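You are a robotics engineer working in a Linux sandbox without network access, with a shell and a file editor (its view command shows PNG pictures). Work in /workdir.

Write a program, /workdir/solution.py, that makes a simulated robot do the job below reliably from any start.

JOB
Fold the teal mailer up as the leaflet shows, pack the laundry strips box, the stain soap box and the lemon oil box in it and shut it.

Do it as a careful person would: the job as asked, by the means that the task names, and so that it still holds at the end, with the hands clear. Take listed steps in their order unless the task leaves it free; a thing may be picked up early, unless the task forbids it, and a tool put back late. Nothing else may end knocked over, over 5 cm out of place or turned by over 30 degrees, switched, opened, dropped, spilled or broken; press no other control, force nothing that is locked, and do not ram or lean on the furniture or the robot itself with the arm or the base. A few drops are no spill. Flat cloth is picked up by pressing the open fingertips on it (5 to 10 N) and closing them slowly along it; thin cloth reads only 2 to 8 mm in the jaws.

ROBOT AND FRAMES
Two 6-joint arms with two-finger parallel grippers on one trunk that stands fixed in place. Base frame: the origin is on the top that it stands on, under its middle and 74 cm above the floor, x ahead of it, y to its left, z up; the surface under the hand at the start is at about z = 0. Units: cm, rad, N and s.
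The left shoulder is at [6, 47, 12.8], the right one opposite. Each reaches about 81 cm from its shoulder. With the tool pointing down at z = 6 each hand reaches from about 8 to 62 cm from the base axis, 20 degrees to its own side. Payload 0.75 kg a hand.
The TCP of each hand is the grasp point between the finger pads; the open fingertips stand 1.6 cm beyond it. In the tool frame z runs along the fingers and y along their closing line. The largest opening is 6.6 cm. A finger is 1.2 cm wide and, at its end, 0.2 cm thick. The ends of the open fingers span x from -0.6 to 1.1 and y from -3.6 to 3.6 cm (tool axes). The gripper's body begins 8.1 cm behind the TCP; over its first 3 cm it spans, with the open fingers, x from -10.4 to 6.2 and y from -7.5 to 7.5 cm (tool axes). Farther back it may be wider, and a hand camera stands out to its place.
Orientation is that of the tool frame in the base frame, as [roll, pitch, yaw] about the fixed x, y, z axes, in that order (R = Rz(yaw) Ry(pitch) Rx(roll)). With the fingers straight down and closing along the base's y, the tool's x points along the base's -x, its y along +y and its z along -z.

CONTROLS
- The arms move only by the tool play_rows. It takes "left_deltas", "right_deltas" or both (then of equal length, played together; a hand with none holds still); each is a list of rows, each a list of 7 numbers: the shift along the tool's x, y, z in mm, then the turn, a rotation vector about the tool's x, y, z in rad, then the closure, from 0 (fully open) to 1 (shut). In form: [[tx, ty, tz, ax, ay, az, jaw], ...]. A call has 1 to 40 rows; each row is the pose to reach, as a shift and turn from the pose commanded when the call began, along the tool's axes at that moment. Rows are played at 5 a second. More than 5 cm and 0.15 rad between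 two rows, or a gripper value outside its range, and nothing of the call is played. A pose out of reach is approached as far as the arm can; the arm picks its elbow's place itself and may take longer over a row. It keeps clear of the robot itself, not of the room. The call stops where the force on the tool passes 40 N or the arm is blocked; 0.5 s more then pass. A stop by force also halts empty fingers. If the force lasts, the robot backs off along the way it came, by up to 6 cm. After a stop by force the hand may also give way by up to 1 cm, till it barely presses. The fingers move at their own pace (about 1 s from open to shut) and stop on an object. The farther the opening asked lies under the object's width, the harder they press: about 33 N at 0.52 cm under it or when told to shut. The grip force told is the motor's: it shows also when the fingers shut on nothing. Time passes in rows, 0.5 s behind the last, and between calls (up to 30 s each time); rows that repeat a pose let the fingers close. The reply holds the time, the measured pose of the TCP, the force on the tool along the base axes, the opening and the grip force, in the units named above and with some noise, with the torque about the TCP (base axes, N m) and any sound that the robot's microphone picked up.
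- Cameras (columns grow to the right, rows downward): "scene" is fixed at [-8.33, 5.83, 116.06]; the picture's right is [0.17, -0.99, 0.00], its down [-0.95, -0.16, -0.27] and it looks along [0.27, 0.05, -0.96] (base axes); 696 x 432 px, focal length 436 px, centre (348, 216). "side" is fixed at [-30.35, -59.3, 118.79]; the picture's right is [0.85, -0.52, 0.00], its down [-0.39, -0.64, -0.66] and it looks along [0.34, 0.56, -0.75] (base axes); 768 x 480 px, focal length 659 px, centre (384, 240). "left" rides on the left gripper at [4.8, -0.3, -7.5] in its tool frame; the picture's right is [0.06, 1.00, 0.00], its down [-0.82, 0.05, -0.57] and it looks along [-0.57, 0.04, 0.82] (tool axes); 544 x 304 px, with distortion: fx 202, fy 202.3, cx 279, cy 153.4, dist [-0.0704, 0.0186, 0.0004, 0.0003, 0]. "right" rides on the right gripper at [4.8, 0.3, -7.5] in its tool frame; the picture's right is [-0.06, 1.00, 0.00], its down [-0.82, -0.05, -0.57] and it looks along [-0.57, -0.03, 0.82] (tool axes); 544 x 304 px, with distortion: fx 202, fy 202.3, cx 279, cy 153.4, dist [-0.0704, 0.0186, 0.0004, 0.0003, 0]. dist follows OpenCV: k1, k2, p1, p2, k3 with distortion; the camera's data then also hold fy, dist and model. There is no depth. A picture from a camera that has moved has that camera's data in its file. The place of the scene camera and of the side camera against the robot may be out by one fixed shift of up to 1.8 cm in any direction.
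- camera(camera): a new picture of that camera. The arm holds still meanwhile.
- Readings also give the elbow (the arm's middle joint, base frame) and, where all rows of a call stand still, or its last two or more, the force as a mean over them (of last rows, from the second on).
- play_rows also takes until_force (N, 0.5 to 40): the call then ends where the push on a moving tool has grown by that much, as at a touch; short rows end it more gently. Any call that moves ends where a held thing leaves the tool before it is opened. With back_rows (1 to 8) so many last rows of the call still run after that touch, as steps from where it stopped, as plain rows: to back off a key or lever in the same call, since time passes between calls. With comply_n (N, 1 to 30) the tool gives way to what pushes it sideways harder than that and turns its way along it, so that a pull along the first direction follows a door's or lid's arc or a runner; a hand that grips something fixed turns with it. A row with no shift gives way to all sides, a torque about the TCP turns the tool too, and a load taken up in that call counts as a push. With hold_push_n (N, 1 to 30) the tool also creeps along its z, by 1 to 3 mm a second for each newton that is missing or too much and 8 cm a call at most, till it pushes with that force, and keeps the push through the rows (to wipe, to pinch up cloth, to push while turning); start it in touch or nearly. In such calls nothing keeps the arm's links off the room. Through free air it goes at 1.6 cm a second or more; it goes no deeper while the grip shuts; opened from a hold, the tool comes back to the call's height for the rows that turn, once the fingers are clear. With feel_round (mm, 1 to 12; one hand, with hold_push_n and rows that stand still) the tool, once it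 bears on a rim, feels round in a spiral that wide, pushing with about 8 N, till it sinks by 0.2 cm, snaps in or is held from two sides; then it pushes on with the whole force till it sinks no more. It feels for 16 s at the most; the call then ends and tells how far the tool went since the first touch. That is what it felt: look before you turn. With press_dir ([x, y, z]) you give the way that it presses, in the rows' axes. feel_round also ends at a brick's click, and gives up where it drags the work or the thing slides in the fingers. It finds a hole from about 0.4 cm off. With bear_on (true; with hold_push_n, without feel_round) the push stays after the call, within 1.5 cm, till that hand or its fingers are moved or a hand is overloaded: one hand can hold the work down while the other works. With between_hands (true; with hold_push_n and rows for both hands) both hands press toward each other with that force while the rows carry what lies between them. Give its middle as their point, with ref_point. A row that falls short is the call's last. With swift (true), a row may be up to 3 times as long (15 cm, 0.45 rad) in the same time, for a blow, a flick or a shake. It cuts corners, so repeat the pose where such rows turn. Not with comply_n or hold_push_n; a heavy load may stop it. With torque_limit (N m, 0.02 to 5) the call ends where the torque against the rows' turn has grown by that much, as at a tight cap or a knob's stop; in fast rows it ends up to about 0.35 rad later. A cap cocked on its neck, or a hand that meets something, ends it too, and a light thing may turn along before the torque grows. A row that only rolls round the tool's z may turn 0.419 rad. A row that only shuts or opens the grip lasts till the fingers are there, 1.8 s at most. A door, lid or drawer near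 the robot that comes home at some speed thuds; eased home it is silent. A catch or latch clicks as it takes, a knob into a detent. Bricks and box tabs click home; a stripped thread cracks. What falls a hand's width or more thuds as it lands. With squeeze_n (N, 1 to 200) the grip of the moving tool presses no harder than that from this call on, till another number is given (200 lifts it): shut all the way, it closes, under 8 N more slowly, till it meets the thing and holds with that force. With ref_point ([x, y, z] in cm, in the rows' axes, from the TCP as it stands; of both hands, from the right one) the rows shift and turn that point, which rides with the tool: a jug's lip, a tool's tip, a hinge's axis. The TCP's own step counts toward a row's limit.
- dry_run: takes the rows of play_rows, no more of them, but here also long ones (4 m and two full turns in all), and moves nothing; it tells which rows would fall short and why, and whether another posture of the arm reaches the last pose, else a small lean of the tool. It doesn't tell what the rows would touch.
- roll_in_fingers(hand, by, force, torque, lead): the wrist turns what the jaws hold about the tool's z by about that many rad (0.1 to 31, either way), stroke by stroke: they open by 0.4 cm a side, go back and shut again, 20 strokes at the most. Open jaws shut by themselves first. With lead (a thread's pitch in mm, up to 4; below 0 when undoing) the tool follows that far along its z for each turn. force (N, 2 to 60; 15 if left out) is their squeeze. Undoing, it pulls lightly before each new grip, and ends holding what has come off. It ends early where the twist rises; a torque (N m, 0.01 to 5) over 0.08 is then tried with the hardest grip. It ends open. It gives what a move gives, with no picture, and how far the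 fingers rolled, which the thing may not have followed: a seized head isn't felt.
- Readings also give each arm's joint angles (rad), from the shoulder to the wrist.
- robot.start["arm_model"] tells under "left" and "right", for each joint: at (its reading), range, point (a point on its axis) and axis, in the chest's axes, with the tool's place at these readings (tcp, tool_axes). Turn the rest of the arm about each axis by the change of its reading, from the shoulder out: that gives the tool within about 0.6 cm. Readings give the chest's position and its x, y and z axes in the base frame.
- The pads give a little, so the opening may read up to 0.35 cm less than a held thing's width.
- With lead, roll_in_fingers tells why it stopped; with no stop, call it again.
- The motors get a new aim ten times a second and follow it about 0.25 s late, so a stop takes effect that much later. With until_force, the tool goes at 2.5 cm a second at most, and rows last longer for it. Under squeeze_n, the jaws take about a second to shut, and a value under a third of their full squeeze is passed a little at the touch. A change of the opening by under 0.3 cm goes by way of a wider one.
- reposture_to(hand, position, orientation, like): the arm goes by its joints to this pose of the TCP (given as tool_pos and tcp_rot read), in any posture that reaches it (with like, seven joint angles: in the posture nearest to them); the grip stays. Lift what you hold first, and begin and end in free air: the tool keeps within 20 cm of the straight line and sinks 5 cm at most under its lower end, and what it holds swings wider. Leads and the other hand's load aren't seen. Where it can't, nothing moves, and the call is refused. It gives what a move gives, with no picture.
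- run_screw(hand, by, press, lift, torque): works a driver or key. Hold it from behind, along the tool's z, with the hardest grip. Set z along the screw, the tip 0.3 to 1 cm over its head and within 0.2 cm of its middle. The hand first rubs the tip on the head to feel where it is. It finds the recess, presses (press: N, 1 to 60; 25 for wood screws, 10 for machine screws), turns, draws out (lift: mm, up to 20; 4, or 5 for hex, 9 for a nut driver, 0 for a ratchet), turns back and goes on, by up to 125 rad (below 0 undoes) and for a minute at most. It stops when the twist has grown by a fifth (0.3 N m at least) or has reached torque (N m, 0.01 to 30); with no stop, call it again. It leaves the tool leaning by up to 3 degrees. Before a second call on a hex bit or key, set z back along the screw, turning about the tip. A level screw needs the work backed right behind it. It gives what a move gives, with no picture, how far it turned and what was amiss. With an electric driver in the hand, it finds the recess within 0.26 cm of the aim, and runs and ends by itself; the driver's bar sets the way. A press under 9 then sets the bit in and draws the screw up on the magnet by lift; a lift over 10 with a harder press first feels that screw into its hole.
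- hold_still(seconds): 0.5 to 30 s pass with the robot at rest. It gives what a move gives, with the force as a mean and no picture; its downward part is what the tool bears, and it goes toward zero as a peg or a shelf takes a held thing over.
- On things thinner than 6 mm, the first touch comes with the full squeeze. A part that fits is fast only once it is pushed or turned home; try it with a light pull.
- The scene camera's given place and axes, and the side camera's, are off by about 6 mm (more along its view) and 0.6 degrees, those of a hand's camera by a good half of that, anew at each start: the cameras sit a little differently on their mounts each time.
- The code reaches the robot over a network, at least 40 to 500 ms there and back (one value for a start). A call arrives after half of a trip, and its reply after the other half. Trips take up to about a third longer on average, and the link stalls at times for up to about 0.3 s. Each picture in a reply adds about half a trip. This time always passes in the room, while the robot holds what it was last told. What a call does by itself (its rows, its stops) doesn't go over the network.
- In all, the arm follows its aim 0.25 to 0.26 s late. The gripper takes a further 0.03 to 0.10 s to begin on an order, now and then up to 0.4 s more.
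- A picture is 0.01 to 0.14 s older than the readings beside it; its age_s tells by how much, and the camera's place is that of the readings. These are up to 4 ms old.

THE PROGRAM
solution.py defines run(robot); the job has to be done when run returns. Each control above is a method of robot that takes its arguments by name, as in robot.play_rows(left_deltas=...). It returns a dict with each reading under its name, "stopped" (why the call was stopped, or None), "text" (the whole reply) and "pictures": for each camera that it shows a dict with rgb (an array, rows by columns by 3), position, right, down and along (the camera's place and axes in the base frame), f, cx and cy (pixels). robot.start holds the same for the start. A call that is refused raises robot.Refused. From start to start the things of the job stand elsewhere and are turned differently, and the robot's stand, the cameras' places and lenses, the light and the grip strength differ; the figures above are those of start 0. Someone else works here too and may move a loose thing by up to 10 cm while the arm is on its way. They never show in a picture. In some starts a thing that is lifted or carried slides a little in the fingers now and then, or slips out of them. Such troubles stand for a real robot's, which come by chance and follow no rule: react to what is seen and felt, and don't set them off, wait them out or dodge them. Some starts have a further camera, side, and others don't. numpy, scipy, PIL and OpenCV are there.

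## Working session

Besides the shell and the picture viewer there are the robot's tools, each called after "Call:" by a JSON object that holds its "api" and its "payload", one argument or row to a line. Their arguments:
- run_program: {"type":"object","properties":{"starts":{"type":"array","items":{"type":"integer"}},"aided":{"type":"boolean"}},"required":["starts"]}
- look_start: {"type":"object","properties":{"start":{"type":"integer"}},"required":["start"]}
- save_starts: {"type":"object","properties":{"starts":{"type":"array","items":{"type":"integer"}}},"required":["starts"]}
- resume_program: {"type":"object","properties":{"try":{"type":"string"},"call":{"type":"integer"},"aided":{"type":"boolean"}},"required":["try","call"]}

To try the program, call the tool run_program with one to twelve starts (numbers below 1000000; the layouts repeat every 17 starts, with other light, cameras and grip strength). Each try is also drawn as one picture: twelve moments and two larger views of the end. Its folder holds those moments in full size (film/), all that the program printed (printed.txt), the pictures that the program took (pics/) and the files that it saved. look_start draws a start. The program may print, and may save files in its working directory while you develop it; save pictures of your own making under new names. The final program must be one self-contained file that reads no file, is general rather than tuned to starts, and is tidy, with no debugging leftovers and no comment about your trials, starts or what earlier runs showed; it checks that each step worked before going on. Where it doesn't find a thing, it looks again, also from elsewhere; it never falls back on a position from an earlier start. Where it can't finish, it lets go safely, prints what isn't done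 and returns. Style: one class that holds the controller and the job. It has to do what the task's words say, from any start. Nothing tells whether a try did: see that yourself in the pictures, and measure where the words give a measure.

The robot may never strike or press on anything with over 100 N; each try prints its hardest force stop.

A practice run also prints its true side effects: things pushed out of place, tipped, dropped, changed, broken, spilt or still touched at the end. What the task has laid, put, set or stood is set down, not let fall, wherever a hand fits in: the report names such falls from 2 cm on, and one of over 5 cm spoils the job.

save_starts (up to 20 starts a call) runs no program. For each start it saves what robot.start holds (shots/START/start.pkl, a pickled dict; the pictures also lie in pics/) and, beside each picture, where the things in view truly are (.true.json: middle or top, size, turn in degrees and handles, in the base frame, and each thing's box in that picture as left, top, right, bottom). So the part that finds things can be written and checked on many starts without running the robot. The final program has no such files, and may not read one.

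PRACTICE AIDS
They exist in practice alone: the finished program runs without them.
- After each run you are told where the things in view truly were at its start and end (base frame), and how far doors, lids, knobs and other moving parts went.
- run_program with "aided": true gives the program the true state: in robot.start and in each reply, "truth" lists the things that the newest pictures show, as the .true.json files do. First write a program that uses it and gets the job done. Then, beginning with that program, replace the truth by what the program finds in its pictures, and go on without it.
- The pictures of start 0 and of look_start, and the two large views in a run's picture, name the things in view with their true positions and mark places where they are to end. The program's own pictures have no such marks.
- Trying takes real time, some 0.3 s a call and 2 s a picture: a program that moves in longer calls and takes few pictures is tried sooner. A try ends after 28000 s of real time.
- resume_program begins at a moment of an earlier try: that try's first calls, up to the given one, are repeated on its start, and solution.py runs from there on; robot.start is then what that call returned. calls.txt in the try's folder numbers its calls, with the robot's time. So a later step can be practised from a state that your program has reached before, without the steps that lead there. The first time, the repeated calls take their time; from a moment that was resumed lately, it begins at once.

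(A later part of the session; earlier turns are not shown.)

```bash
cd /workdir; cat src/c_eyes.py
```

```text
    # ------------------------------------------------------------------------------------ pictures

    def shoot(self, camera):
        """A new picture, with the layers that the searches read."""
        picture = self.robot.camera(camera=camera)['pictures'][camera]
        red, green, blue = cv2.split(cv2.GaussianBlur(picture['rgb'].astype(np.float32), (0, 0), .6))
        cyan = (green + blue) / 2 - red
        teal = (cyan - 1.5 * np.maximum(blue - green - 6, 0)) / (green + 12)
        hue = np.log(np.dstack([red + 4, blue + 4]) / (green[..., None] + 4))
        warm = (abs(hue - (.06, -.22)).max(-1) < .13) & (green > 50)
        light = np.median(green[warm]) if warm.any() else 140
        not_robot = (green > .6 * light) | ((teal < -.08) & (green > 35))
        view = {'camera': camera, 'picture': picture, 'teal': teal, 'cyan': cyan, 'hue': hue, 'warm': warm,
                'light': green / light, 'open': not_robot.astype(np.float32),
                'evidence': np.where(teal > .22, .6, -1. * not_robot),
                'read': self.joints(camera) - self.offsets(camera) if camera in HANDS else None}
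        view['stand'] = self.camera_stand(view, self.errors)
        return view

    @staticmethod
    def camera_stand(view, errors):
        """True position and axes of a view's camera, given the robot's errors."""
        picture, camera = view['picture'], view['camera']
        eye, axes = vec(*picture['position']), np.column_stack([picture[k] for k in ('right', 'down', 'along')])
        error = errors[ERRORS_OF[camera]]
        twist = turn(unit(error[-3:]), length(error[-3:]))
        if camera == 'scene':
            return eye + error[:3], twist @ axes
        (read_tip, tip), (read, rotation), _, _ = forward(camera, view['read'] + np.outer((0, 1), error[:6]))
        return tip + rotation @ ((eye - read_tip) @ read + error[6:9]), rotation @ twist @ read.T @ axes

    @staticmethod
    def pixels(view, points, stand=None):
        """Column and row at which points of the base frame show; far off the picture if they don't."""
        picture, (eye, axes) = view['picture'], stand or view['stand']
        x, y, depth = np.moveaxis((points - eye) @ axes, -1, 0)
        x, y = x / np.maximum(depth, .1), y / np.maximum(depth, .1)
        k1, k2, p1, p2, _ = picture.get('dist', np.zeros(5))
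        square = np.minimum(x * x + y * y, 4)
        scale = 1 + k1 * square + k2 * square ** 2
        column = picture['f'] * (x * scale + 2 * p1 * x * y + p2 * (square + 2 * x * x))
        row = picture.get('fy', picture['f']) * (y * scale + 2 * p2 * x * y + p1 * (square + 2 * y * y))
        pixels = np.stack([column + picture['cx'] - .5, row + picture['cy'] - .5], -1)
        return np.where(((depth > 1) & (square < 4))[..., None], pixels, -999.)

    @staticmethod
    def sample(layer, pixels, order=1):
        """Values of a picture's layer; 0 off the picture."""
        return ndimage.map_coordinates(layer, [pixels[..., 1], pixels[..., 0]], order=order, output=float)

    # ------------------------------------------------------------------ finding the mailer in them

    def locate(self, views, span, span_yaw, unsure=()):
        """Coarse search round the present place; tells which share of the model then lies on teal."""
        loose = []
        for name in HINGES:
            if name in unsure or PANELS[name][0] in loose:
                loose.append(name)
        points = self.random.permutation(self.card(without=loose))

        def evidence(places, count):
            return np.concatenate([self.sample(view['evidence'], self.pixels(view, placed(points[:count], places)), 0)
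                                   for view in views], -1)

        shifts = np.arange(-span, span + 1, 2)
        places = self.place + vec(*product(shifts, shifts, np.arange(-span_yaw, span_yaw + 1, 6)))
        for count, keep, step in ((80, 150, 1), (200, 12, .5), (400, 3, .25), (400, 1, 0)):
            scores = np.concatenate([evidence(part, count).mean(-1)
                                     for part in np.array_split(places, len(places) // 4000 + 1)])
            scores -= .02 * np.tanh(length((places - self.place) * (1, 1, .3)) / 3)
            best = places[np.argsort(-scores)[:keep]]
            places = (best[:, None] + step * vec(*product((-1, 0, 1), (-1, 0, 1), (-3, 0, 3)))).reshape(-1, 3)
        self.place = best[0]
        seen = evidence(self.place, 400)
        return (seen > 0).sum() / max((seen != 0).sum(), 120)

    def expected_edges(self, view, frames):
        """Edges of the model that this view should show.

        They are steps from teal to the background, or lines: brown cut edges with teal behind them.
        Gives their points on the flat blank, panels, which are lines, pixels and outward directions.
        """
        eye = self.unplaced(view['stand'][0])
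        points, rotations = folded(frames, EDGE, EDGE_PANEL), frames[0][EDGE_PANEL]
        outward, sight = apply(rotations, EDGE_NORMAL), unit(points - eye)
        facing, tangent = dot(sight, rotations[..., 2]), np.cross(outward, rotations[..., 2])
        across = unit(np.cross(tangent, sight))
        across *= np.where(dot(across, outward) < 0, -1, 1)[:, None]
        probes = np.r_[points - .5 * outward, points + .55 * across, points + across]
        inner, *beyond = card_distance(frames, eye, probes).reshape(3, -1)
        visible = inner > length(points - .5 * outward - eye) - .2
        step = visible & np.isinf(beyond).all(0) & (abs(facing) > .2)
        line = (visible & EDGE_IS_CUT & (dot(sight, outward) < -.4) & np.isfinite(beyond).all(0)
                & (np.min(beyond, 0) > length(points - eye) + 1))
        chosen = step | line
        flat = (EDGE - np.outer(step * np.sign(facing) * MID, UP))[chosen]
        points = folded(frames, flat, EDGE_PANEL[chosen])
        pixel, onward, aside = self.pixels(view, placed(
            points + .05 * np.stack([0 * points, tangent[chosen], across[chosen]]), self.place))
        normal = unit((onward - pixel)[:, ::-1] * (1, -1))
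        normal *= np.sign(dot(normal, aside - pixel))[:, None]
        return flat, EDGE_PANEL[chosen], line[chosen], pixel, normal

    def support(self, views, angles):
        """How well the views bear out the edges of a mailer with these hinge angles."""
        frames, total = panel_frames({**self.angle, **angles}), 0
        for view in views:
            _, _, line, pixel, normal = self.expected_edges(view, frames)
            profile = pixel + vec(-2.5, -1, 0, 1, 2.5)[:, None, None] * normal
            teal, clear = self.sample(view['teal'], profile), self.sample(view['open'], profile)
            dip = 2 * (np.minimum(teal[0], teal[4]) - teal[1:4].min(0))
            drop = (teal[0] - teal[4]) * clear[4]
            on_card = teal[0] > .22
            hidden = np.where(on_card, (teal[4] < .22) & (clear[4] < .5), clear[0] < .5)
            total += np.where(on_card, np.clip(np.where(line, dip, drop), 0, .35) - .08, -.3)[~hidden].sum()
        return total

    def match_edges(self, view, frames, reach):
        """The expected edges that are found within `reach` cm, with where they truly are."""
        flat, panels, line, pixel, normal = self.expected_edges(view, frames)
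        scale = view['picture']['f'] / length(placed(folded(frames, flat, panels), self.place) - view['stand'][0])
        limit = np.clip(reach * scale, 2, 30)[:, None]
        offsets = np.arange(-3, 2 * limit.max(initial=2) + 3.6, .5) - np.ceil(limit.max(initial=2))
        profile = pixel[:, None] + offsets[:, None] * normal[:, None]
        teal, cyan, clear = (np.lib.stride_tricks.sliding_window_view(self.sample(view[layer], profile), 13, 1)
                             for layer in ('teal', 'cyan', 'open'))
        middle = offsets[6:-6]
        drop = (teal[..., 5] - teal[..., 7]) * (teal[..., 12] < .12) * (clear[..., 12] > .9)
        dip = (np.minimum(teal[..., 0], teal[..., 12]) - teal[..., 6]) * (teal[..., 12] > .28)
        strength = np.where(line[:, None], dip - .03, drop) * (teal[..., 0] > .28) * (abs(middle) <= limit)
        rows, best = np.arange(len(flat)), np.argmax(strength * (1 - .4 * abs(middle) / limit), 1)
        teal, cyan = teal[rows, best], cyan[rows, best]
        share = np.clip((cyan - cyan[:, 12:]) / np.maximum(cyan[:, :1] - cyan[:, 12:], 1), 0, 1)
        depth = np.maximum(np.minimum(teal[:, :1], teal[:, 12:]) - teal, 1e-6)
        fine = np.where(line, depth @ np.linspace(-3, 3, 13) / depth.sum(1), .5 * share[:, 1:12].sum(1) - 2.75)
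        found = strength[rows, best] > .04
        matches = (flat, panels, pixel + (middle[best] + fine)[:, None] * normal,
                   normal / np.hypot(.6, .1 * scale)[:, None])
        return [part[found] for part in matches]

    def fit(self, views, reaches=(1.2, .7, .5), learn=False, loose=True):
        """Fits the model's edges to the views: its place and hinges, or its place and the robot's errors."""
        state = prior = np.r_[self.place, self.errors if learn else list(self.angle.values())]
        firmness = np.diag(np.r_[.05, .05, .005, np.full(len(state) - 3, 5. ** -2 if loose else 1e4)])
        if learn:
            firmness[3:, 3:] = self.certainty

        def misfit(values):
            frames = panel_frames(self.angle if learn else dict(zip(HINGES, values[3:])))
            return np.concatenate([
                dot(self.pixels(view, placed(folded(frames, flat, panels), values[:3]),
                                self.camera_stand(view, values[3:]) if learn else None) - pixel, normal)
                for view, (flat, panels, pixel, normal) in zip(views, matches)])

        for reach in reaches:
            matches = [self.match_edges(view, panel_frames(self.angle), reach) for view in views]
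            start, base = state, misfit(state)
            slopes = np.column_stack([(misfit(state + nudge) - base) / .01 for nudge in .01 * np.eye(len(state))])
            slopes[abs(slopes).max(1) > 500] = 0
            for _ in range(8):
                residual = base + slopes @ (state - start)
                weighted = slopes.T / 6 / (1 + (residual / max(1, 1.5 * reach)) ** 2)
                information = weighted @ slopes + firmness
                state = state - np.linalg.solve(information, weighted @ residual + firmness @ (state - prior))
            self.place = state[:3]
            if learn:
                self.errors = state[3:]
                for view in views:
                    view['stand'] = self.camera_stand(view, self.errors)
            else:
                self.angle = dict(zip(HINGES, state[3:]))
        if learn:
            self.certainty = np.linalg.inv(np.linalg.inv(information)[3:, 3:])
        return len(residual), np.median(abs(residual)) if len(residual) else np.inf

    def track(self, views, unsure=()):
        """Updates the model. `unsure` holds lists of options for the hinges that may have moved."""
        names = {name for options in unsure for name in options[0]}
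        before = self.place
        if self.locate(views, 4, 12, names) < .85:
            self.place = before
            if self.locate(views, 16, 66, names) < .6:
                raise InterruptedError('the mailer is not to be seen')
        for _ in range(2 if unsure else 0):
            for options in unsure:
                self.angle.update(max(options, key=lambda angles: self.support(views, angles)))
            self.fit(views, (1.2, .7))
        self.fit(views)

    @staticmethod
    def between(hinge, low, high):
        """Options for one hinge, in steps that move its far edge by a few pixels."""
        return [{hinge: angle} for angle in np.arange(low, high, 1.5 if hinge in ('back', 'lid') else 3.5)]

    def viewpoints(self, hand, target, distances=(34, 41), elevations=(40, 50, 62), rolls=(0, -45, 45), coming=()):
        """Reachable, safe postures from which the hand's camera sees the target, and their settings."""
        settings = vec(*product(range(0, 360, 15), elevations, distances, rolls))
        toward = np.array([slope(azimuth, elevation) for azimuth, elevation, _, _ in settings])
        rotations = np.array([tool(-out, -UP) @ turn(UP, roll) @ tool(SIGHT, U).T
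                              for out, roll in zip(toward, settings[:, 3])])
        tips = target + toward * settings[:, 2:3] - rotations @ CAMERA_AT
        joints, slack = inverse(hand, tips[:, None], rotations[:, None])
        joints, slack = joints[0, :, 0], slack[0, :, 0]
        gaps = self.clearance(hand, WIDE, coming)(joints)
        worth = np.minimum(slack / 10, gaps / 4)
        good = worth >= min(1, worth.max() - .2)
        return joints[good], settings[good]

    def park(self, hand, coming=()):
        """Puts the hand out of the way, where it sees into the mailer from its own side."""
        if (hand in self.watching and length((self.watching[hand] - self.place) * (1, 1, .2)) < 5
                and self.clearance(hand, WIDE, coming)(self.aim[hand]) > 2):
            return
        card = placed(self.card(), self.place)
        target = (card.mean(0) + self.place * (1, 1, 0)) / 2
        joints, settings = self.viewpoints(hand, target, coming=coming)
        azimuth, elevation, distance, roll = settings.T
        shoulder = atan2(*(SHOULDER[hand] - target)[1::-1])
        cost = ((wrap(azimuth - shoulder) / 40) ** 2 + (wrap(azimuth - self.place[2] + 90) / 70) ** 2
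                + abs(elevation - 50) / 20 + distance / 20 + abs(roll) / 60)
        self.transit(hand, joints[np.argmin(cost)], WIDE)
        self.watching[hand] = self.place

    def look(self, *unsure):
        """Parks the free hands and measures the mailer."""
        for hand in HANDS:
            if hand not in self.engaged:
                self.park(hand)
        self.track([self.shoot(camera) for camera in ('scene', *HANDS)], unsure)

    def look_again(self, *unsure):
        """Looks after a mishap, from other places too if the mailer doesn't show."""
        for attempt in range(4):
            try:
                if attempt:
                    hand = HANDS[attempt % 2]
                    self.transit(hand, self.random.choice(self.viewpoints(hand, self.place * (1, 1, 0), (45,))[0]))
                    self.track([self.shoot(camera) for camera in ('scene', *HANDS)], unsure)
                return self.look(*unsure)
            except InterruptedError as snag:
                print(f'Looking again: {snag}')
        raise RuntimeError('the mailer is lost from sight')

    def glance(self):
        """Measures the mailer from where the hands are; it must still be about where it was."""
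        before = self.place
        self.track([self.shoot(camera) for camera in ('scene', *HANDS)])
        if length((self.place - before) * (1, 1, .25)) > 2.5:
            raise InterruptedError('the mailer has moved')

    # ---------------------------------------------------------------- taking stock at the beginning

    def find_blank(self):
        """Finds the flat blank, from other postures of the arms too if they hide it."""
        for swing in (0, 25, -25):
            for hand in HANDS if swing else ():
                self.reposture(hand, self.aim[hand] + vec(swing * np.sign(SHOULDER[hand][1]), -8, 0, 0, 0, 0))
            view, guesses = self.shoot('scene'), []
            for yaw in range(-180, 180, 60):
                self.place = vec(10, 0, yaw)
                self.locate([view], 44, 30)
                guesses.append((self.fit([view], (1.5, .8), loose=False)[0], tuple(self.place)))
            matches, self.place = max(guesses)[0], vec(*max(guesses)[1])
            if matches > 80:
                return view
        raise RuntimeError('the mailer was not found')

    def calibrate(self, count, reaches):
        """Measures the errors of the arms and cameras on the flat blank, seen from many postures."""
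        for _ in range(3):
            views, before = [self.shoot('scene')], (self.errors, self.certainty)
            self.locate(views, 12, 30)
            place = self.place
            for hand in HANDS:
                target = placed(vec(0, 4, 0)[None], self.place)[0]
                joints, _ = self.viewpoints(hand, target, (30, 38), (45, 60, 78), range(-180, 180, 45))
                chosen = [joints[np.argmin(length(joints - self.aim[hand]))]]
                while len(chosen) < count:
                    chosen.append(joints[np.argmax(cdist(joints, chosen, w=(4, 2, 2, 1, 2, .3)).min(1))])
                for posture in sorted(chosen, key=lambda row: row[5]):
                    self.transit(hand, posture, WIDE, 4)
                    views.append(self.shoot(hand))
                self.park(hand)
                views += [self.shoot(hand), self.shoot('scene')]
            self.locate(views[-1:], 12, 30)
            if length((self.place - place) * (1, 1, .3)) < 1.5:
                matches, misfit = self.fit(views, reaches, learn=True)
                if matches > 400 and misfit < .8:
                    self.note_bare_table(views)
                    return
            self.errors, self.certainty = before
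        raise RuntimeError('the cameras could not be calibrated on the blank')

    def table_hue(self, view):
        """The table's colour in this view."""
        ground = vec(*product(6 + self.ahead * np.arange(0, 45, 1.5), np.arange(-40, 40, 1.5), [0]))
        pixels = self.pixels(view, ground)
        columns, rows = np.rint(pixels[self.sample(view['warm'], pixels, 0) > 0]).astype(int).T
        return np.median(view['hue'][rows, columns], axis=0) if len(rows) > 20 else vec(.06, -.21)

    def note_bare_table(self, views):
        """Keeps for each view where it shows nothing but the table and the flat blank."""
        for view in views:
            hue = cv2.GaussianBlur(view['hue'], (0, 0), 1.2)
            bare = (length(hue - self.table_hue(view)) < .055) & (view['light'] > .4)
            blank = self.pixels(view, placed(CARD, self.place))
            blank = np.int32(blank[blank[:, 0] > -990])
            if len(blank):
                over_blank = cv2.fillConvexPoly(np.zeros(bare.shape, np.uint8), cv2.convexHull(blank), 1) > 0
                bare |= ndimage.binary_dilation((view['teal'] > .22) & over_blank, iterations=4)
            self.survey_views.append((view, ndimage.binary_erosion(bare, iterations=2)))

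    def map_room(self, trusted=True):
        """Carves the free space out of the room along the lines of sight to the bare table.

        An untrusted map rests on one picture; what is black in it, as the arms are, counts as low.
        """
        cells = ROOM_CORNER + CELL * np.stack(np.indices(ROOM_CELLS), -1)
        free = np.zeros(ROOM_CELLS, bool)
        for view, bare in self.survey_views:
            view['stand'] = self.camera_stand(view, self.errors)
            pixels = self.pixels(view, cells)
            free |= self.sample(bare, pixels, 0) > 0
            if not trusted:
                black = ndimage.binary_dilation((view['light'] < .7) & ~view['warm'], iterations=4)
                free |= (self.sample(black, pixels, 0) > 0) & (cells[..., 2] > 10)
        height = ndimage.median_filter((np.cumsum(free, 2) == 0).sum(2), 3)
        low = self.ahead * (cells[..., 0, 0] - 6) < -8                   # the floor beside the table
        for box in self.boxes.values():
            low |= length(cells[..., 0, :2] - box[:2]) < 11
        solid = np.arange(ROOM_CELLS[2]) < np.where(low, np.minimum(height, 3), height)[..., None]
        solid |= length(cells[..., :2]) < 3.5
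        for x, y, radius in FEET:
            solid |= (length(cells[..., :2] - (x, y)) < radius) & (cells[..., 2] < 7)
        self.room = CELL * (ndimage.distance_transform_edt(~solid) - ndimage.distance_transform_edt(solid)
                            + solid - .5)

    # --------------------------------------------------------------------------- finding the boxes

    def box_layer(self, view, name):
        """1 where the picture has the box's colour, -1 where it hasn't."""
        red, blue = np.moveaxis(view['hue'] - self.table_hue(view), -1, 0)
        likeness = {'laundry strips': np.minimum((blue - .33) / .06, (-red - .17) / .06),
                    'lemon oil': np.minimum((-blue - .4) / .15, (view['light'] - .45) / .1),
                    'stain soap': np.minimum.reduce([(blue - red - .1) / .04, (red + .3) / .06,
                                                     (.2 - blue) / .04, (view['light'] - .75) / .15])}
        return np.clip(likeness[name], -1, 1)

    def find_box(self, name, views, centre, span, step, floors):
        """Best match of the box's top within `span` of `centre`: (x, y, yaw, top), and its score."""
        size, layers = BOXES[name][0], [self.box_layer(view, name) for view in views]
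        band, half = max(.45, 2 * step), int(8 / step)
        grid = np.stack(np.meshgrid(*[np.arange(-int(span / step) - half, int(span / step) + half + 1) * step] * 2), -1)
        stamp = np.stack(np.meshgrid(*[np.arange(-half, half + 1) * step] * 2), -1)
        best = -np.inf, None
        for floor in floors:
            points = np.dstack([grid + centre[:2], np.full(grid.shape[:2], floor + size[2])])
            seen = np.float32(np.mean([self.sample(layer, self.pixels(view, points))
                                       for view, layer in zip(views, layers)], axis=0))
            lettering = cv2.getStructuringElement(cv2.MORPH_ELLIPSE, (int(.8 / step) * 2 + 1,) * 2)
            seen = cv2.morphologyEx(seen, cv2.MORPH_CLOSE, lettering)

            def match(yaw):
                beyond = (abs(stamp @ turn(UP, yaw)[:2, :2]) - size[:2] / 2).max(-1)
                inner = np.clip(-beyond / step, 0, 1) * (.15 + np.exp(-(beyond / band) ** 2))
                outer = np.clip(beyond / step, 0, 1) * np.exp(-(beyond / band) ** 2)
                kernel = np.float32(inner / inner.sum() - outer / outer.sum()) / 2
                _, score, _, (column, row) = cv2.minMaxLoc(cv2.matchTemplate(seen, kernel, cv2.TM_CCORR))
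                return score, (*points[row + half, column + half, :2], yaw, floor + size[2])

            yaw = max(map(match, range(0, 180, 6)))[1][2]
            best = max(best, *map(match, yaw + np.arange(-4, 4.1, .5)), key=lambda option: option[0])
        return vec(*best[1]), best[0]
```

```bash
cd /workdir; cat src/d_plan.py
```

```text
    # --------------------------------------------------------- choosing where and how to do a step

    def way(self, side, stages, card, dislike=0., first=8):
        """One way to do a step with the hand on that side, rated by its gap from `card` and the table.

        Its first stage is the pose at which the hand waits. Spheres before `first` may touch the card.
        """
        poses = dense(sum(stages, []), 3, 12)
        spheres = hand_spheres(*poses)
        gaps = np.minimum(card.query(spheres)[0], spheres[..., 2] + .6) - HAND_RADII
        return Way(self.hand_at[side], stages, poses, spheres, .7 + gaps[:, first:].min() / 2, dislike)

    def reach(self, way, places):
        """How comfortably a way can be run with the mailer at each of these places: 1 is ample."""
        points, rotations, _ = way.poses
        slack = inverse(way.hand, placed(points, places), turn(UP, places[:, 2])[:, None] @ rotations)[1]
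        comfort = np.minimum(slack.min(-1).max(0) / 12, way.margin)
        good = comfort > -.5
        room = self.room_at(placed(way.spheres.reshape(-1, 3), places[good]))
        comfort[good] = np.minimum(comfort[good], .3 + (room - np.resize(HAND_RADII, room.shape[1])).min(-1) / 4)
        return comfort

    def swept(self, way, place, back=0):
        """Centres of the arm's spheres all along a way, or along its way out if drawn `back`."""
        path = self.on_table([moved(pose, back=back) for pose in sum(way.stages, [])], place)
        return arm_spheres(way.hand, self.posture(way.hand, path)[0], dense(path)[2])[::2]

    def make_room(self, way):
        """Parks the other hand clear of a way."""
        self.park(OTHER[way.hand], np.concatenate([self.swept(way, self.place, back) for back in (0, 8)]))

    def plan(self, works, holds, shape, reluctance):
        """The best place for the mailer (None for where it is), working way and holding way."""
        places = np.r_[[self.place], self.stations]
        free = self.room_at(placed(np.unique(np.rint(shape / CELL), axis=0) * CELL, places)).min(-1)
        keep = np.r_[True, free[1:] > min(0, free.max() - 2)]
        places, free = places[keep], free[keep]
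        cost = np.r_[0, reluctance + .006 * length(wrap(places[1:] - self.place) * (1, 1, .2))]
        comfort = np.minimum([self.reach(way, places) for way in works], np.minimum(1, .5 + free / 5))[:, None]
        cost = cost + vec(*(way.dislike for way in works))[:, None, None]
        if holds:
            apart = [[gap_between(work.spheres, hold.spheres, HAND_RADII) / 2 if work.hand != hold.hand else -9
                      for hold in holds] for work in works]
            comfort = np.minimum(np.minimum(comfort, [self.reach(way, places) for way in holds]),
                                 np.array(apart)[..., None])
            cost = cost + vec(*(way.dislike for way in holds))[:, None]
        best, card = (-np.inf,), cKDTree(shape)
        for rank in np.argsort((cost - comfort).ravel())[:200]:
            work, hold, place = choice = np.unravel_index(rank, comfort.shape)
            if comfort[choice] - cost[choice] < best[0] + .03:
                break
            ways = [works[work]] + holds[hold:hold + 1]
            arms = [self.swept(way, places[place]) for way in ways]
            forearms = (np.concatenate(arms)[:, -5:] - places[place] * (1, 1, 0)) @ turn(UP, places[place, 2])
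            exact = min(comfort[choice], (card.query(forearms)[0].min() - ARM_RADII[-1]) / 2,
                        gap_between(*arms, ARM_RADII) / 2 if holds else 1)
            best = max(best, (exact - cost[choice], exact, place, ways), key=lambda option: option[0])
        _, exact, place, ways = best
        if exact < -.3:
            raise RuntimeError('the hands have no room for it')
        return places[place] if place else None, ways, exact

    def arrange(self, make):
        """Slides the mailer to where a step can be done. `make` gives the ways and the card's shape."""
        for slides in range(6):
            station, ways, _ = self.plan(*make(), .3 + .1 * slides)
            if station is None:
                return ways
            self.slide(station)
        raise InterruptedError('the mailer does not stay where it is put')

    def set_up(self, make, push=8):
        """Readies the mailer and both hands for a step and takes hold; gives the ways that were chosen."""
        work, *holds = ways = self.arrange(make)
        for way in ways:
            self.make_room(way)
        for way in ways[::-1]:
            self.approach(way.hand, self.on_table(sum(way.stages, [])))
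        self.glance()
        for hold in holds:
            self.take_hold(hold, push)
        self.engaged.append(work.hand)
        return ways

    def take_hold(self, way, push):
        """Runs the second stage, pinches if the third is a pinch, and runs the third bearing down."""
        _, reach, bear = way.stages[:3]
        self.engaged.append(way.hand)
        self.work(way.hand, reach, step=2)
        if bear[0][2] < reach[-1][2]:
            self.pinch(way.hand)
            self.work(way.hand, bear, push=push, step=.5)
        else:
            self.bear_down(way.hand, bear, push)

    def bear_down(self, hand, path, push):
        """Sets the fingertips down, then presses; tells how far above the path's end they met the card."""
        self.work(hand, path + [moved(path[-1], -.15 * UP)], step=.3)
        self.work(hand, path[-1:], push=push / 2)
        rise = UP * np.clip(forward(hand, self.joints(hand))[0] - self.on_table(path)[-1][0], -.6, .6)
        self.work(hand, [moved(path[-1], rise)], push=push)
        return rise

    def pinch(self, hand):
        self.jaws(hand, 0)
        if self.width(hand) < .08:
            raise InterruptedError('the fingers closed on nothing')

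    # -------------------------------------------------------------------- ways to hold the mailer

    def presses(self, spots, shape, opening=0., leans=(0, 15, 30, 45)):
        """Ways to press on flat card with the fingertips; `spots` holds (side, u, v)."""
        ways, card = [], cKDTree(shape[shape[:, 2] > 1.2])
        for (side, u, v), lean, roll in product(spots, leans, range(0, 360, 45)):
            for azimuth in (-50, 0, 50) if lean and not opening else (0,):
                if opening:
                    rotation = turn(UP, roll) @ turn(V, lean) @ tool(-UP, U)
                else:
                    rotation = tool(-slope(90 - side * (90 + azimuth), 90 - lean), slope(roll, 0))
                touch = vec(u, v, 2 * MID + .6 * sin(lean) * bool(opening)), rotation, opening
                ways.append(self.way(side, [[moved(touch, UP, back=10)], [moved(touch, UP)], [touch]], card,
                                     abs(lean) / 400, 2))
        return sorted(ways, key=lambda way: way.dislike - min(way.margin, 1))[:120]

    def pinches(self, side, pose, card, onward=(), dislike=0.):
        """The way to pinch card at this pose and go on from there."""
        return self.way(side, [[moved(pose, back=8, opening=3.5)], [moved(pose, opening=3.5)], [pose, *onward]],
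                        card, dislike, 4)

    def scoop(self, at):
        """Stages that get the fingers round the front wall, even a low one, and the angle it then has."""
        front = self.angle['front']
        entry = max(front, 46)
        edge = on_wall(front, FRONT_WALL) - np.interp(front, (30, 46), (.4, 0)) * outside(entry)
        depth = min(2.8, (edge[1] - 1.55) / sin(entry))
        return [[at(edge + 6 * along(entry) + (0, 2), entry, 3.2)],
                [at(edge + 1.5 * along(entry), entry, 3.2), at(edge - depth * along(entry), entry, 3.2),
                 at(on_wall(entry, 4.1), entry, np.interp(front, (30, 46), (1, 3.2)))]], entry

    def front_holds(self, sides, across, lowered=np.inf):
        """Ways to pinch the front wall, and to lean it out to `lowered`."""
        card, ways = cKDTree(self.card(without=['front', *product(['front ear'], SIDES)])), []
        for side, flip, slant in product(sides, SIDES, (20, 0, 35)):
            at = partial(section(vec(side * across, -HALF_V, 0), V, flip), slant=side * slant)
            stages, entry = self.scoop(at)
            hold = [at(on_wall(angle, 4.1), angle) for angle in (entry, min(entry, lowered))]
            ways.append(self.way(side, stages + [hold], card, abs(slant - 20) / 400, 4))
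        return ways

    def wall_holds(self, sides):
        """Ways to pinch a finished side wall from above."""
        ways = []
        for side, flip, (v, slant) in product(sides, SIDES, ((-1.3, 25), (.5, 45), (-2, 10))):
            card = cKDTree(self.card(without=product(('outer', 'top', 'inner', 'front ear', 'back ear'), [side])))
            pose = section(vec(side * 9.95, v, 0), -side * U, flip)
            ways.append(self.pinches(side, pose(vec(0, 4.2), 90, slant=-side * slant), card))
        return ways

    def ear_holds(self, side):
        """Ways to pinch a back ear and stand the back wall upright with it."""
        card, ways = cKDTree(self.card(without=[('back ear', side)])), []
        for lean, flip in product((45, 30), SIDES):
            flat = (vec(side * 10.1, HALF_V + 4.2, MID + 3.4), tool(-slope(90, lean), -flip * UP), 0.)
            grip, *onward = (swung(flat, PANELS['back'][1], U, angle)
                             for angle in np.linspace(self.angle['back'], 91, 6))
            ways.append(self.pinches(side, grip, card, onward, (45 - lean) / 150 + (flip < 0) / 10))
        return ways

    # ------------------------------------------------------------------------- sliding the mailer

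    def route(self, goal):
        """Places from the present one to the goal, along which the card keeps off everything else."""
        card = self.card()
        card = card[self.random.permutation(len(card))[:500]]
        goal = self.place + wrap(goal - self.place)

        def rated(*vias):
            stops = [self.place, *vias, goal]
            places = np.concatenate([np.linspace(a, b, int(length((b - a) * (1, 1, .35)) / 1.5) + 2)[1:]
                                     for a, b in zip(stops, stops[1:])])
            points = placed(card, places)
            by_robot = (length(points[..., None, :2] - FEET[:, :2]) < FEET[:, 2] + 4).any(-1)
            crowding = np.maximum(2 - self.room_at(points), 0) ** 2 * np.where(by_robot, .01, 1)
            return crowding.sum() + len(places) + 3 * len(vias), places

        best = rated()
        for spread in np.linspace(.3, 1.5, 60):
            via = self.place + (goal - self.place) * self.random.uniform(.2, .8, 3)
            best = min(best, rated(via + spread * self.random.normal(0, (5, 5, 15))), key=lambda option: option[0])
        return np.r_[[self.place], best[1]]

    def slide(self, goal):
        """Slides the mailer toward the goal, as far as one hold of it allows, and looks where it is."""
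        route, push = self.route(goal), 0
        if self.latched:
            ways = self.wall_holds(self.latched)
        elif self.angle['front'] > 12:
            ways = self.front_holds(SIDES, 2.5) + self.front_holds(SIDES, -2.5) + self.front_holds(SIDES, 6)
        else:
            spots = [(side, u, v) for side in SIDES for u, v in ((0, 2), (0, 15), (6 * side, 2), (-6 * side, 2))]
            ways, push = self.presses(spots, self.card(), WIDE, (0, 20)), 8

        def rated(way):
            ends = [self.on_table([way.stages[0][0], way.stages[2][0]], place) for place in route]
            points, rotations = (np.array([[pose[part] for pose in end] for end in ends]) for part in (0, 1))
            slack = inverse(way.hand, points.swapaxes(0, 1), rotations.swapaxes(0, 1))[1].min(1)
            comfort = np.minimum(np.minimum.accumulate(slack, -1).max(0) / 12, self.reach(way, route))
            comfort = np.minimum.accumulate(np.minimum(comfort, 1))
            worth = np.where(comfort > .1, np.linspace(0, 2, len(route)), -9) + comfort - way.dislike
            return worth.max(), np.argmax(worth), way

        _, last, way = max(map(rated, ways), key=lambda option: option[0])
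        if not last:
            raise RuntimeError('neither hand can slide the mailer')
        path = self.on_table(sum(way.stages, []))
        path += [self.on_table(way.stages[2][-1:], place)[0] for place in route[1:last + 1]]
        joints = self.posture(way.hand, path + [moved(path[-1], back=8)])[0]
        self.park(OTHER[way.hand], arm_spheres(way.hand, joints, WIDE))
        self.approach(way.hand, path)
        self.glance()
        self.take_hold(way, push)
        point, rotation, opening = self.pose(way.hand)
        grip = [(self.unplaced(point), turn(UP, -self.place[2]) @ rotation, opening)]
        route = route[:last + 1] + np.linspace(self.place - route[0], np.zeros(3), last + 1)
        path = [self.on_table(grip, place)[0] for place in route]
        try:
            self.follow(way.hand, path, push)
        finally:
            point, rotation = forward(way.hand, self.joints(way.hand))[:2]
            self.place = route[np.argmin([length(pose[0] - point) + 5 * abs(pose[1] - rotation).max() for pose in path])]
        self.withdraw(way.hand)
        self.look()
```

```bash
cd /workdir; cat src/e_fold.py
```

```text
    # -------------------------------------------------------------------------------- the folding

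    def pursue(self, step, done, *unsure, tries=5):
        """Repeats a step until the pictures show that it has taken."""
        for attempt in range(tries):
            try:
                step(attempt)
                self.let_go()
                self.look(*unsure)
            except InterruptedError as snag:
                print(f'Starting the step afresh: {snag}')
                self.let_go()
                self.look_again(*unsure)
            if done():
                return
        raise RuntimeError(f'it did not take in {tries} tries')

    def survey(self):
        """Finds the blank, learns the robot's errors and the free room, and pulls the blank into the open."""
        view = self.find_blank()
        ahead = self.ahead = 1 if sin(self.place[2]) < 0 else -1
        self.note_bare_table([view])
        self.map_room(trusted=False)
        self.calibrate(3, (2.5, 1.8, 1.2, .7, .5))
        self.map_room()
        self.hand_at = dict(zip(SIDES, ('right', 'left')[::ahead]))
        self.stations = vec(*product(6 + ahead * np.arange(10, 42, 2.5), np.arange(-35, 36, 2.5),
                                     -90 * ahead + np.arange(-45, 46, 15)))
        self.pursue(lambda _: self.arrange(self.prising), lambda: self.plan(*self.prising(), .8)[0] is None)
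        self.calibrate(4, (1.5, 1, .7, .5))
        for name in BOXES:
            self.spot(name, [view for view, _ in self.survey_views[-3:] if view['camera'] == 'scene'])
        self.map_room()
        self.look()

    def prising(self, lean=.5):
        """Ways to pinch the flat front wall between its edge and its face and to tip it up."""
        card, ways = self.card(), []
        tree = cKDTree(card)
        for side, u, flip in product(SIDES, (3, -3), SIDES):
            pose = section(vec(u, -HALF_V, 0), V, flip)
            down = pose(vec(WIDE / 2 - FRONT_WALL - .6, 2 * MID), 90 - lean, WIDE)
            arc = [pose(on_wall(angle, 3.8, -MID), 90 - lean + angle, 5) for angle in np.linspace(0, 55, 19)]
            ways.append(self.way(side, [[moved(down, 9 * UP)], [moved(down, .8 * UP)], [down], arc], tree))
        return ways, [], card

    def prise_front(self):
        """The flat blank offers no grip until its front wall stands off the table."""
        def step(attempt):
            (hand, (_, near, down, arc), *_), = self.set_up(lambda: self.prising((.5, -.5, 1.5)[attempt % 3]))
            self.work(hand, near, step=2)
            rise = self.bear_down(hand, down, 14)
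            arc = [moved(pose, rise) for pose in arc]
            self.work(hand, arc[:1] * 4, push=14)
            if self.reading[hand + '_gripper_force'] > 5:
                self.work(hand, arc[:4], push=14)
                self.work(hand, arc[4:10], push=14)
                self.work(hand, arc[10:], push=14)
                self.work(hand, [moved(pose, .1 * UP) for pose in arc[:9:-1]])
                self.angle['front'] = 20.
            self.jaws(hand, WIDE)

        self.pursue(step, lambda: self.angle['front'] > 12, self.between('front', 0, 50), tries=10)

    def swinging(self):
        """Ways to swing the base up over the held lid by its front wall, which creases the back wall."""
        hinge, swings = PANELS['back'][1], np.linspace(0, 130, 24)
        bends = np.interp(swings, (0, 60, 95, 130), (max(self.angle['front'], 46), 20, -10, -30))
        flat = self.card({'back': 0})
        clouds = [flat]
        for swing, bend in zip(swings[::2], bends[::2]):
            moving = self.card({'front': bend}, ['back', 'lid', 'tuck', *product(('wing', 'back ear'), SIDES)])
            clouds.append(hinge + (moving - hinge) @ turn(U, swing))
        shape, ways = np.concatenate(clouds), []
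        for side, u, flip, slant in product(SIDES, (2.5, -2.5), SIDES, (0, 15, 30)):
            at = partial(section(vec(u, -HALF_V, 0), V, flip), slant=side * slant)
            stages, entry = self.scoop(at)
            ways.append(self.way(side, stages + [
                [swung(at(on_wall(bend, 4.1), bend), hinge, U, -swing) for swing, bend in zip(swings, bends)],
                [at(on_wall(angle, 4.1), angle) for angle in np.linspace(entry, 128, 18)]], cKDTree(flat), slant / 300))
        return ways, self.presses([(side, 5 * side, v) for side in SIDES for v in (19, 23)], shape), shape

    def raise_back(self):
        def step(attempt):
            if self.angle['back'] > 12:
                raise RuntimeError('the back wall stands half way')
            (hand, (_, scoop, swing, fold), *_), hold = self.set_up(self.swinging, 12)
            self.work(hand, scoop)
            self.pinch(hand)
            self.work(hand, swing + swing[:11:-1])
            self.withdraw(hold.hand, 16)
            self.angle['back'] = 50.
            self.work(hand, swing[12::-1] + fold + fold[:4:-1])
            self.angle['front'] = 63.

        self.pursue(step, lambda: self.angle['back'] > 35, self.between('back', 0, 75), self.between('front', 0, 90))

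    def flattening(self, top):
        """Ways to push the front wall far inward with shut fingers, while the other hand holds the base."""
        first, card, ways = self.angle['front'] - 22, self.card(), []
        tree = cKDTree(self.card(without=['front', *product(['front ear'], SIDES)]))
        for side, flip, slant in product(SIDES, SIDES, (20, 10)):
            pose = section(vec(0, -HALF_V, 0), V, flip)
            arc = [pose(on_wall(angle, 4.8, .3), np.clip(angle - 30, 48, 85), slant=side * slant)
                   for angle in np.linspace(first, top, 22)]
            ways.append(self.way(side, [[moved(arc[0], (0, -3, 7))], [moved(arc[0], -2 * V)], arc], tree,
                                 (20 - slant) / 200))
        shape = np.concatenate([card] + [self.card({'front': angle}) for angle in (90, 120, 150)])
        return ways, self.presses([(side, 7 * side, 2.5) for side in SIDES], shape), card

    def raise_front(self):
        """Card springs back, so the wall is folded far over until it rests upright."""
        def step(attempt):
            (hand, (_, near, arc), *_), _ = self.set_up(lambda: self.flattening(157 + 3 * attempt), 16)
            self.work(hand, near + arc)
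            self.work(hand, arc[:3:-1] + [moved(arc[4], (0, -2, 2))])
            self.angle['front'] = 85.

        self.pursue(step, lambda: self.angle['front'] > 79, self.between('front', 40, 105),
                    *(self.between(('front ear', side), -55, 15) for side in SIDES), tries=4)

    def sweeping(self, end, side, top):
        """Ways to sweep a corner ear round its crease with shut fingers."""
        sign, wall = (1, self.angle['back']) if end == 'back' else (-1, min(self.angle['front'], 78))
        up, inward = vec(0, sign * cos(wall), sin(wall)), vec(0, -sign * sin(wall), cos(wall))
        centre = vec(side * EAR_HINGE, sign * HALF_V, MID) + 3.2 * up
        card, ways = cKDTree(self.card(without=[(end + ' ear', side)])), []
        for flip in SIDES:
            arc = []
            for angle in np.linspace(-25 if end == 'back' else -65, top, 20):
                if end == 'back':
                    fingers = -slope(90 - side * (90 + np.interp(angle, (45, top), (-5, 65))),
                                     np.interp(angle, (10, 65, top), (38, 60, 52)))
                    camera = -UP
                else:
                    fingers = vec(-.2 * side, np.interp(angle, (60, top), (.35, 0)), -1)
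                    camera = vec(.3 * side, 1, 0)
                arc.append((centre + 4.2 * (side * cos(angle) * U + sin(angle) * inward),
                            tool(fingers, flip * camera), 0.))
            away = [*arc[:-7:-1], moved(arc[-6], 3 * side * U), moved(arc[-6], (6 * side, 0, 3))]
            ways.append(self.way(side, [[moved(arc[0], 3 * UP, back=7)], [moved(arc[0], back=4)] + arc + away],
                                 card, (flip < 0) / 10))
        holds = self.wall_holds([-side]) if -side in self.latched else self.front_holds([-side], 7, wall if sign < 0 else 99)
        return ways, holds, self.card()

    def fold_ear(self, end, side):
        ear = end + ' ear', side

        def step(attempt):
            work, _ = self.set_up(lambda: self.sweeping(end, side, 153 + 4 * attempt))
            self.work(work.hand, work.stages[1], step=1.2)
            self.angle[ear] = 83.

        self.pursue(step, lambda: self.angle[ear] > 68, self.between(ear, -55, 110), tries=4)

    def rolling(self, side):
        """Ways to raise a side wall and to roll its inner wall over the ears, down to the slots."""
        pose, ways = section(vec(side * HALF_U, -1.3, 0), -side * U, side), []
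        rise, roll = [], []
        for outer in np.linspace(24, 88, 16):
            rolled = np.interp(outer, (15, 40), (0, 10))
            steep = max(outer + rolled, 64)
            point = (on_inner_wall(outer, rolled / 2, rolled, INNER_WALL) + .25 * outside(steep)
                     - np.interp(outer, (15, 45, 88), (2.6, 2.8, 4.2)) * along(steep))
            rise.append(pose(point, 40, np.interp(outer, (45, 88), (0, 5.5)), -1))
        for rolled in np.linspace(12, 180, 29):
            point = on_inner_wall(90, np.interp(rolled, (12, 110, 150, 165, 180), (6, 104, 100, 85, 65)), rolled,
                                  np.interp(rolled, (30, 100, 125, 150), (2.5, 3.8, 3.8, 5.7)))
            point = point + .17 * outside(90 + rolled)
            across = point - (-.2, min(5.9, point[1]))
            elevation = max(40, atan2(*across))
            roll.append(pose(point, elevation, max(length(across), 5.5 * (rolled <= 50)), -1,
                             -side * np.interp(elevation, (40, 65), (0, 25))))
        walls = list(product(('outer', 'top', 'inner'), [side]))
        card = cKDTree(self.card({'back': 91}, walls))
        ways = [self.way(side, [[moved(rise[0], (4 * side, 0, 5))], [moved(rise[0], 3.5 * side * U), rise[0]],
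                                rise + roll], card)]
        holds = self.wall_holds([-side]) if -side in self.latched else self.ear_holds(-side)
        return ways, holds, np.r_[self.card(), self.card({'back': 91})]

    def fold_side(self, side):
        """Tilts the mailer to get a finger under the side, rolls it in and presses its tabs home."""
        walls = list(product(('outer', 'top', 'inner'), [side]))
        finished = dict(zip(walls, (90., 82., 98.)))

        def step(_):
            for end in ('back', 'front'):
                if self.angle[end + ' ear', side] < 62:
                    self.fold_ear(end, side)
            (hand, (_, under, roll), *_), hold = self.set_up(lambda: self.rolling(side), 6)
            self.angle['back'] = max(self.angle['back'], 90)
            self.glance()
            held = self.pose(hold.hand)
            pivot, axis = placed(vec(-side * 10.4, 0, 0)[None], self.place)[0], turn(UP, self.place[2]) @ V
            self.follow(hold.hand, [swung(held, pivot, axis, -side * tilt) for tilt in range(2, 13, 2)], 6)
            self.work(hand, under)
            self.follow(hold.hand, [swung(held, pivot, axis, -side * tilt) for tilt in range(10, -1, -2)], 6)
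            self.clicked = False
            self.work(hand, roll)
            self.jaws(hand, 0, squeeze=8)
            for depth in (.6, 1.):
                if not self.clicked:
                    self.work(hand, [moved(roll[-1], -depth * UP, opening=0.)], push=12, step=.2)
            self.jaws(hand, 3)
            self.angle.update(finished)

        loose = [dict(zip(walls, angles)) for angles in product(range(0, 91, 6), (5, 40, 80), (0, 20, 40, 60))]
        self.pursue(step, lambda: self.clicked and self.angle[walls[0]] > 80, [finished] + loose,
                    self.between('back', 45, 96), tries=3)
        self.latched.append(side)
        self.angle.update({(end, side): 90. for end in ('front ear', 'back ear')})

    def on_lid(self, angle, pose):
        """A pose on the lid of the flat blank, carried along to where the lid is at this angle."""
        rotation, shift = (part[NAMES.index('lid')] for part in panel_frames({**self.angle, 'lid': angle}))
        return rotation @ pose[0] + shift, rotation @ pose[1], pose[2]

    def twisting(self, top):
        """Ways to pinch the tuck flap from the side and to twist it over its crease."""
        card, ways, hinge = cKDTree(self.card(without=['tuck'])), [], PANELS['tuck'][1]
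        for side, flip in product(SIDES, SIDES):
            flat = hinge + (5.8 * side, 3.3, 0), tool(vec(-side * cos(40), -sin(40), 0), flip * V), 0.
            grip, *arc = (self.on_lid(self.angle['lid'], swung(flat, hinge, U, angle))
                          for angle in np.linspace(self.angle['tuck'], top, 19))
            ways.append(self.pinches(side, grip, card, arc, (flip < 0) / 10))
        return ways, self.wall_holds(SIDES), self.card()

    def crease_tuck(self):
        def step(attempt):
            work, _ = self.set_up(lambda: self.twisting(136 + 4 * attempt))
            _, near, arc = work.stages
            self.work(work.hand, near, step=2)
            self.pinch(work.hand)
            self.work(work.hand, arc, push=4)
            self.work(work.hand, arc[:9:-1])
            self.angle['tuck'] = 68.

        self.pursue(step, lambda: self.angle['tuck'] > 58, self.between('tuck', -10, 95), self.between('lid', -9, 15),
                    tries=4)

    def clamping(self, side):
        """Ways to fold a wing flat against the lid, with one finger behind the lid."""
        pose, arc = section(vec(side * WING_HINGE, LID_HINGE + 6, 0), -side * U, side), []
        for angle in np.linspace(-20, 180, 26):
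            point = on_wall(angle, np.interp(angle, (0, 45, 90, 150), (3.4, 4.4, 4.6, 4.2)), .17)
            elevation = np.interp(angle, (10, 80), (-40, 0))
            opening = max(np.interp(angle, (20, 90, 110), (0, 5.6, 0)), (point[1] + .02) / cos(elevation))
            arc.append(self.on_lid(self.angle['lid'] + np.interp(angle, (0, 25, 70, 120), (0, 6, 5, 0)),
                                   pose(point, elevation, opening, -1, 20 * side)))
        card = self.card(without=[('wing', side)])
        way = self.way(side, [[moved(arc[0], back=7)], arc], cKDTree(card))
        return [way], self.wall_holds([-side]), self.card()

    def crease_wing(self, side):
        def step(_):
            work, _ = self.set_up(lambda: self.clamping(side), 10)
            self.work(work.hand, work.stages[1])
            self.jaws(work.hand, 0)
            self.jaws(work.hand, WIDE)
            self.angle['wing', side] = 95.

        self.pursue(step, lambda: self.angle['wing', side] > 82, self.between(('wing', side), -10, 115),
                    self.between('lid', -9, 15), self.between('tuck', 35, 85), tries=4)

    def closing(self):
        """Ways to straddle the edge between lid and tuck flap, to bend the flap in and to bring the lid down."""
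        lid, tuck, card, ways = self.angle['lid'], self.angle['tuck'], self.card(), []
        tree = cKDTree(self.card(without=['lid', 'tuck', *product(['wing'], SIDES)]))
        for side, flip, slant in product(SIDES, SIDES, (20, 8)):
            pose = section(vec(0, TUCK_HINGE, 0), -V, flip)

            def at(lid, tuck, opening=None, tip=0):
                across = vec(3.2, -.02) - on_wall(tuck, 3.2, .17)
                return self.on_lid(lid, pose(vec(3.2, -.02), atan2(*-across) - tip, opening or length(across), 1,
                                             -side * slant))

            wide = moved(at(lid, tuck), opening=WIDE)
            ways.append(self.way(side, [
                [moved(wide, back=8)],
                [wide] + [at(lid + 10 * share, tuck + (114 - tuck) * share) for share in np.linspace(0, 1, 10)],
                [at(angle, 114) for angle in np.linspace(lid + 10, 74, 14)],
                [at(74 + 6 * share, 114, 3.8 + 2.8 * min(1, 2 * share), 40 * share) for share in np.linspace(0, 1, 8)]
                + [at(angle, 114, WIDE, angle - 40) for angle in np.linspace(80, 92, 6)]], tree,
                (20 - slant) / 100 + (flip != side) / 10))
        return ways, [], card

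    def shut_lid(self):
        def step(_):
            (hand, (_, bend, lower, press), *_), = self.set_up(self.closing)
            self.work(hand, bend + lower + press)
            self.work(hand, press[-1:], push=12)
            self.follow(hand, [moved(self.pose(hand), 5 * UP)])
            self.angle.update({'lid': 90., 'tuck': 90.})

        self.pursue(step, lambda: self.angle['lid'] > 85, self.between('lid', -9, 93), self.between('tuck', 35, 95),
                    tries=4)
```

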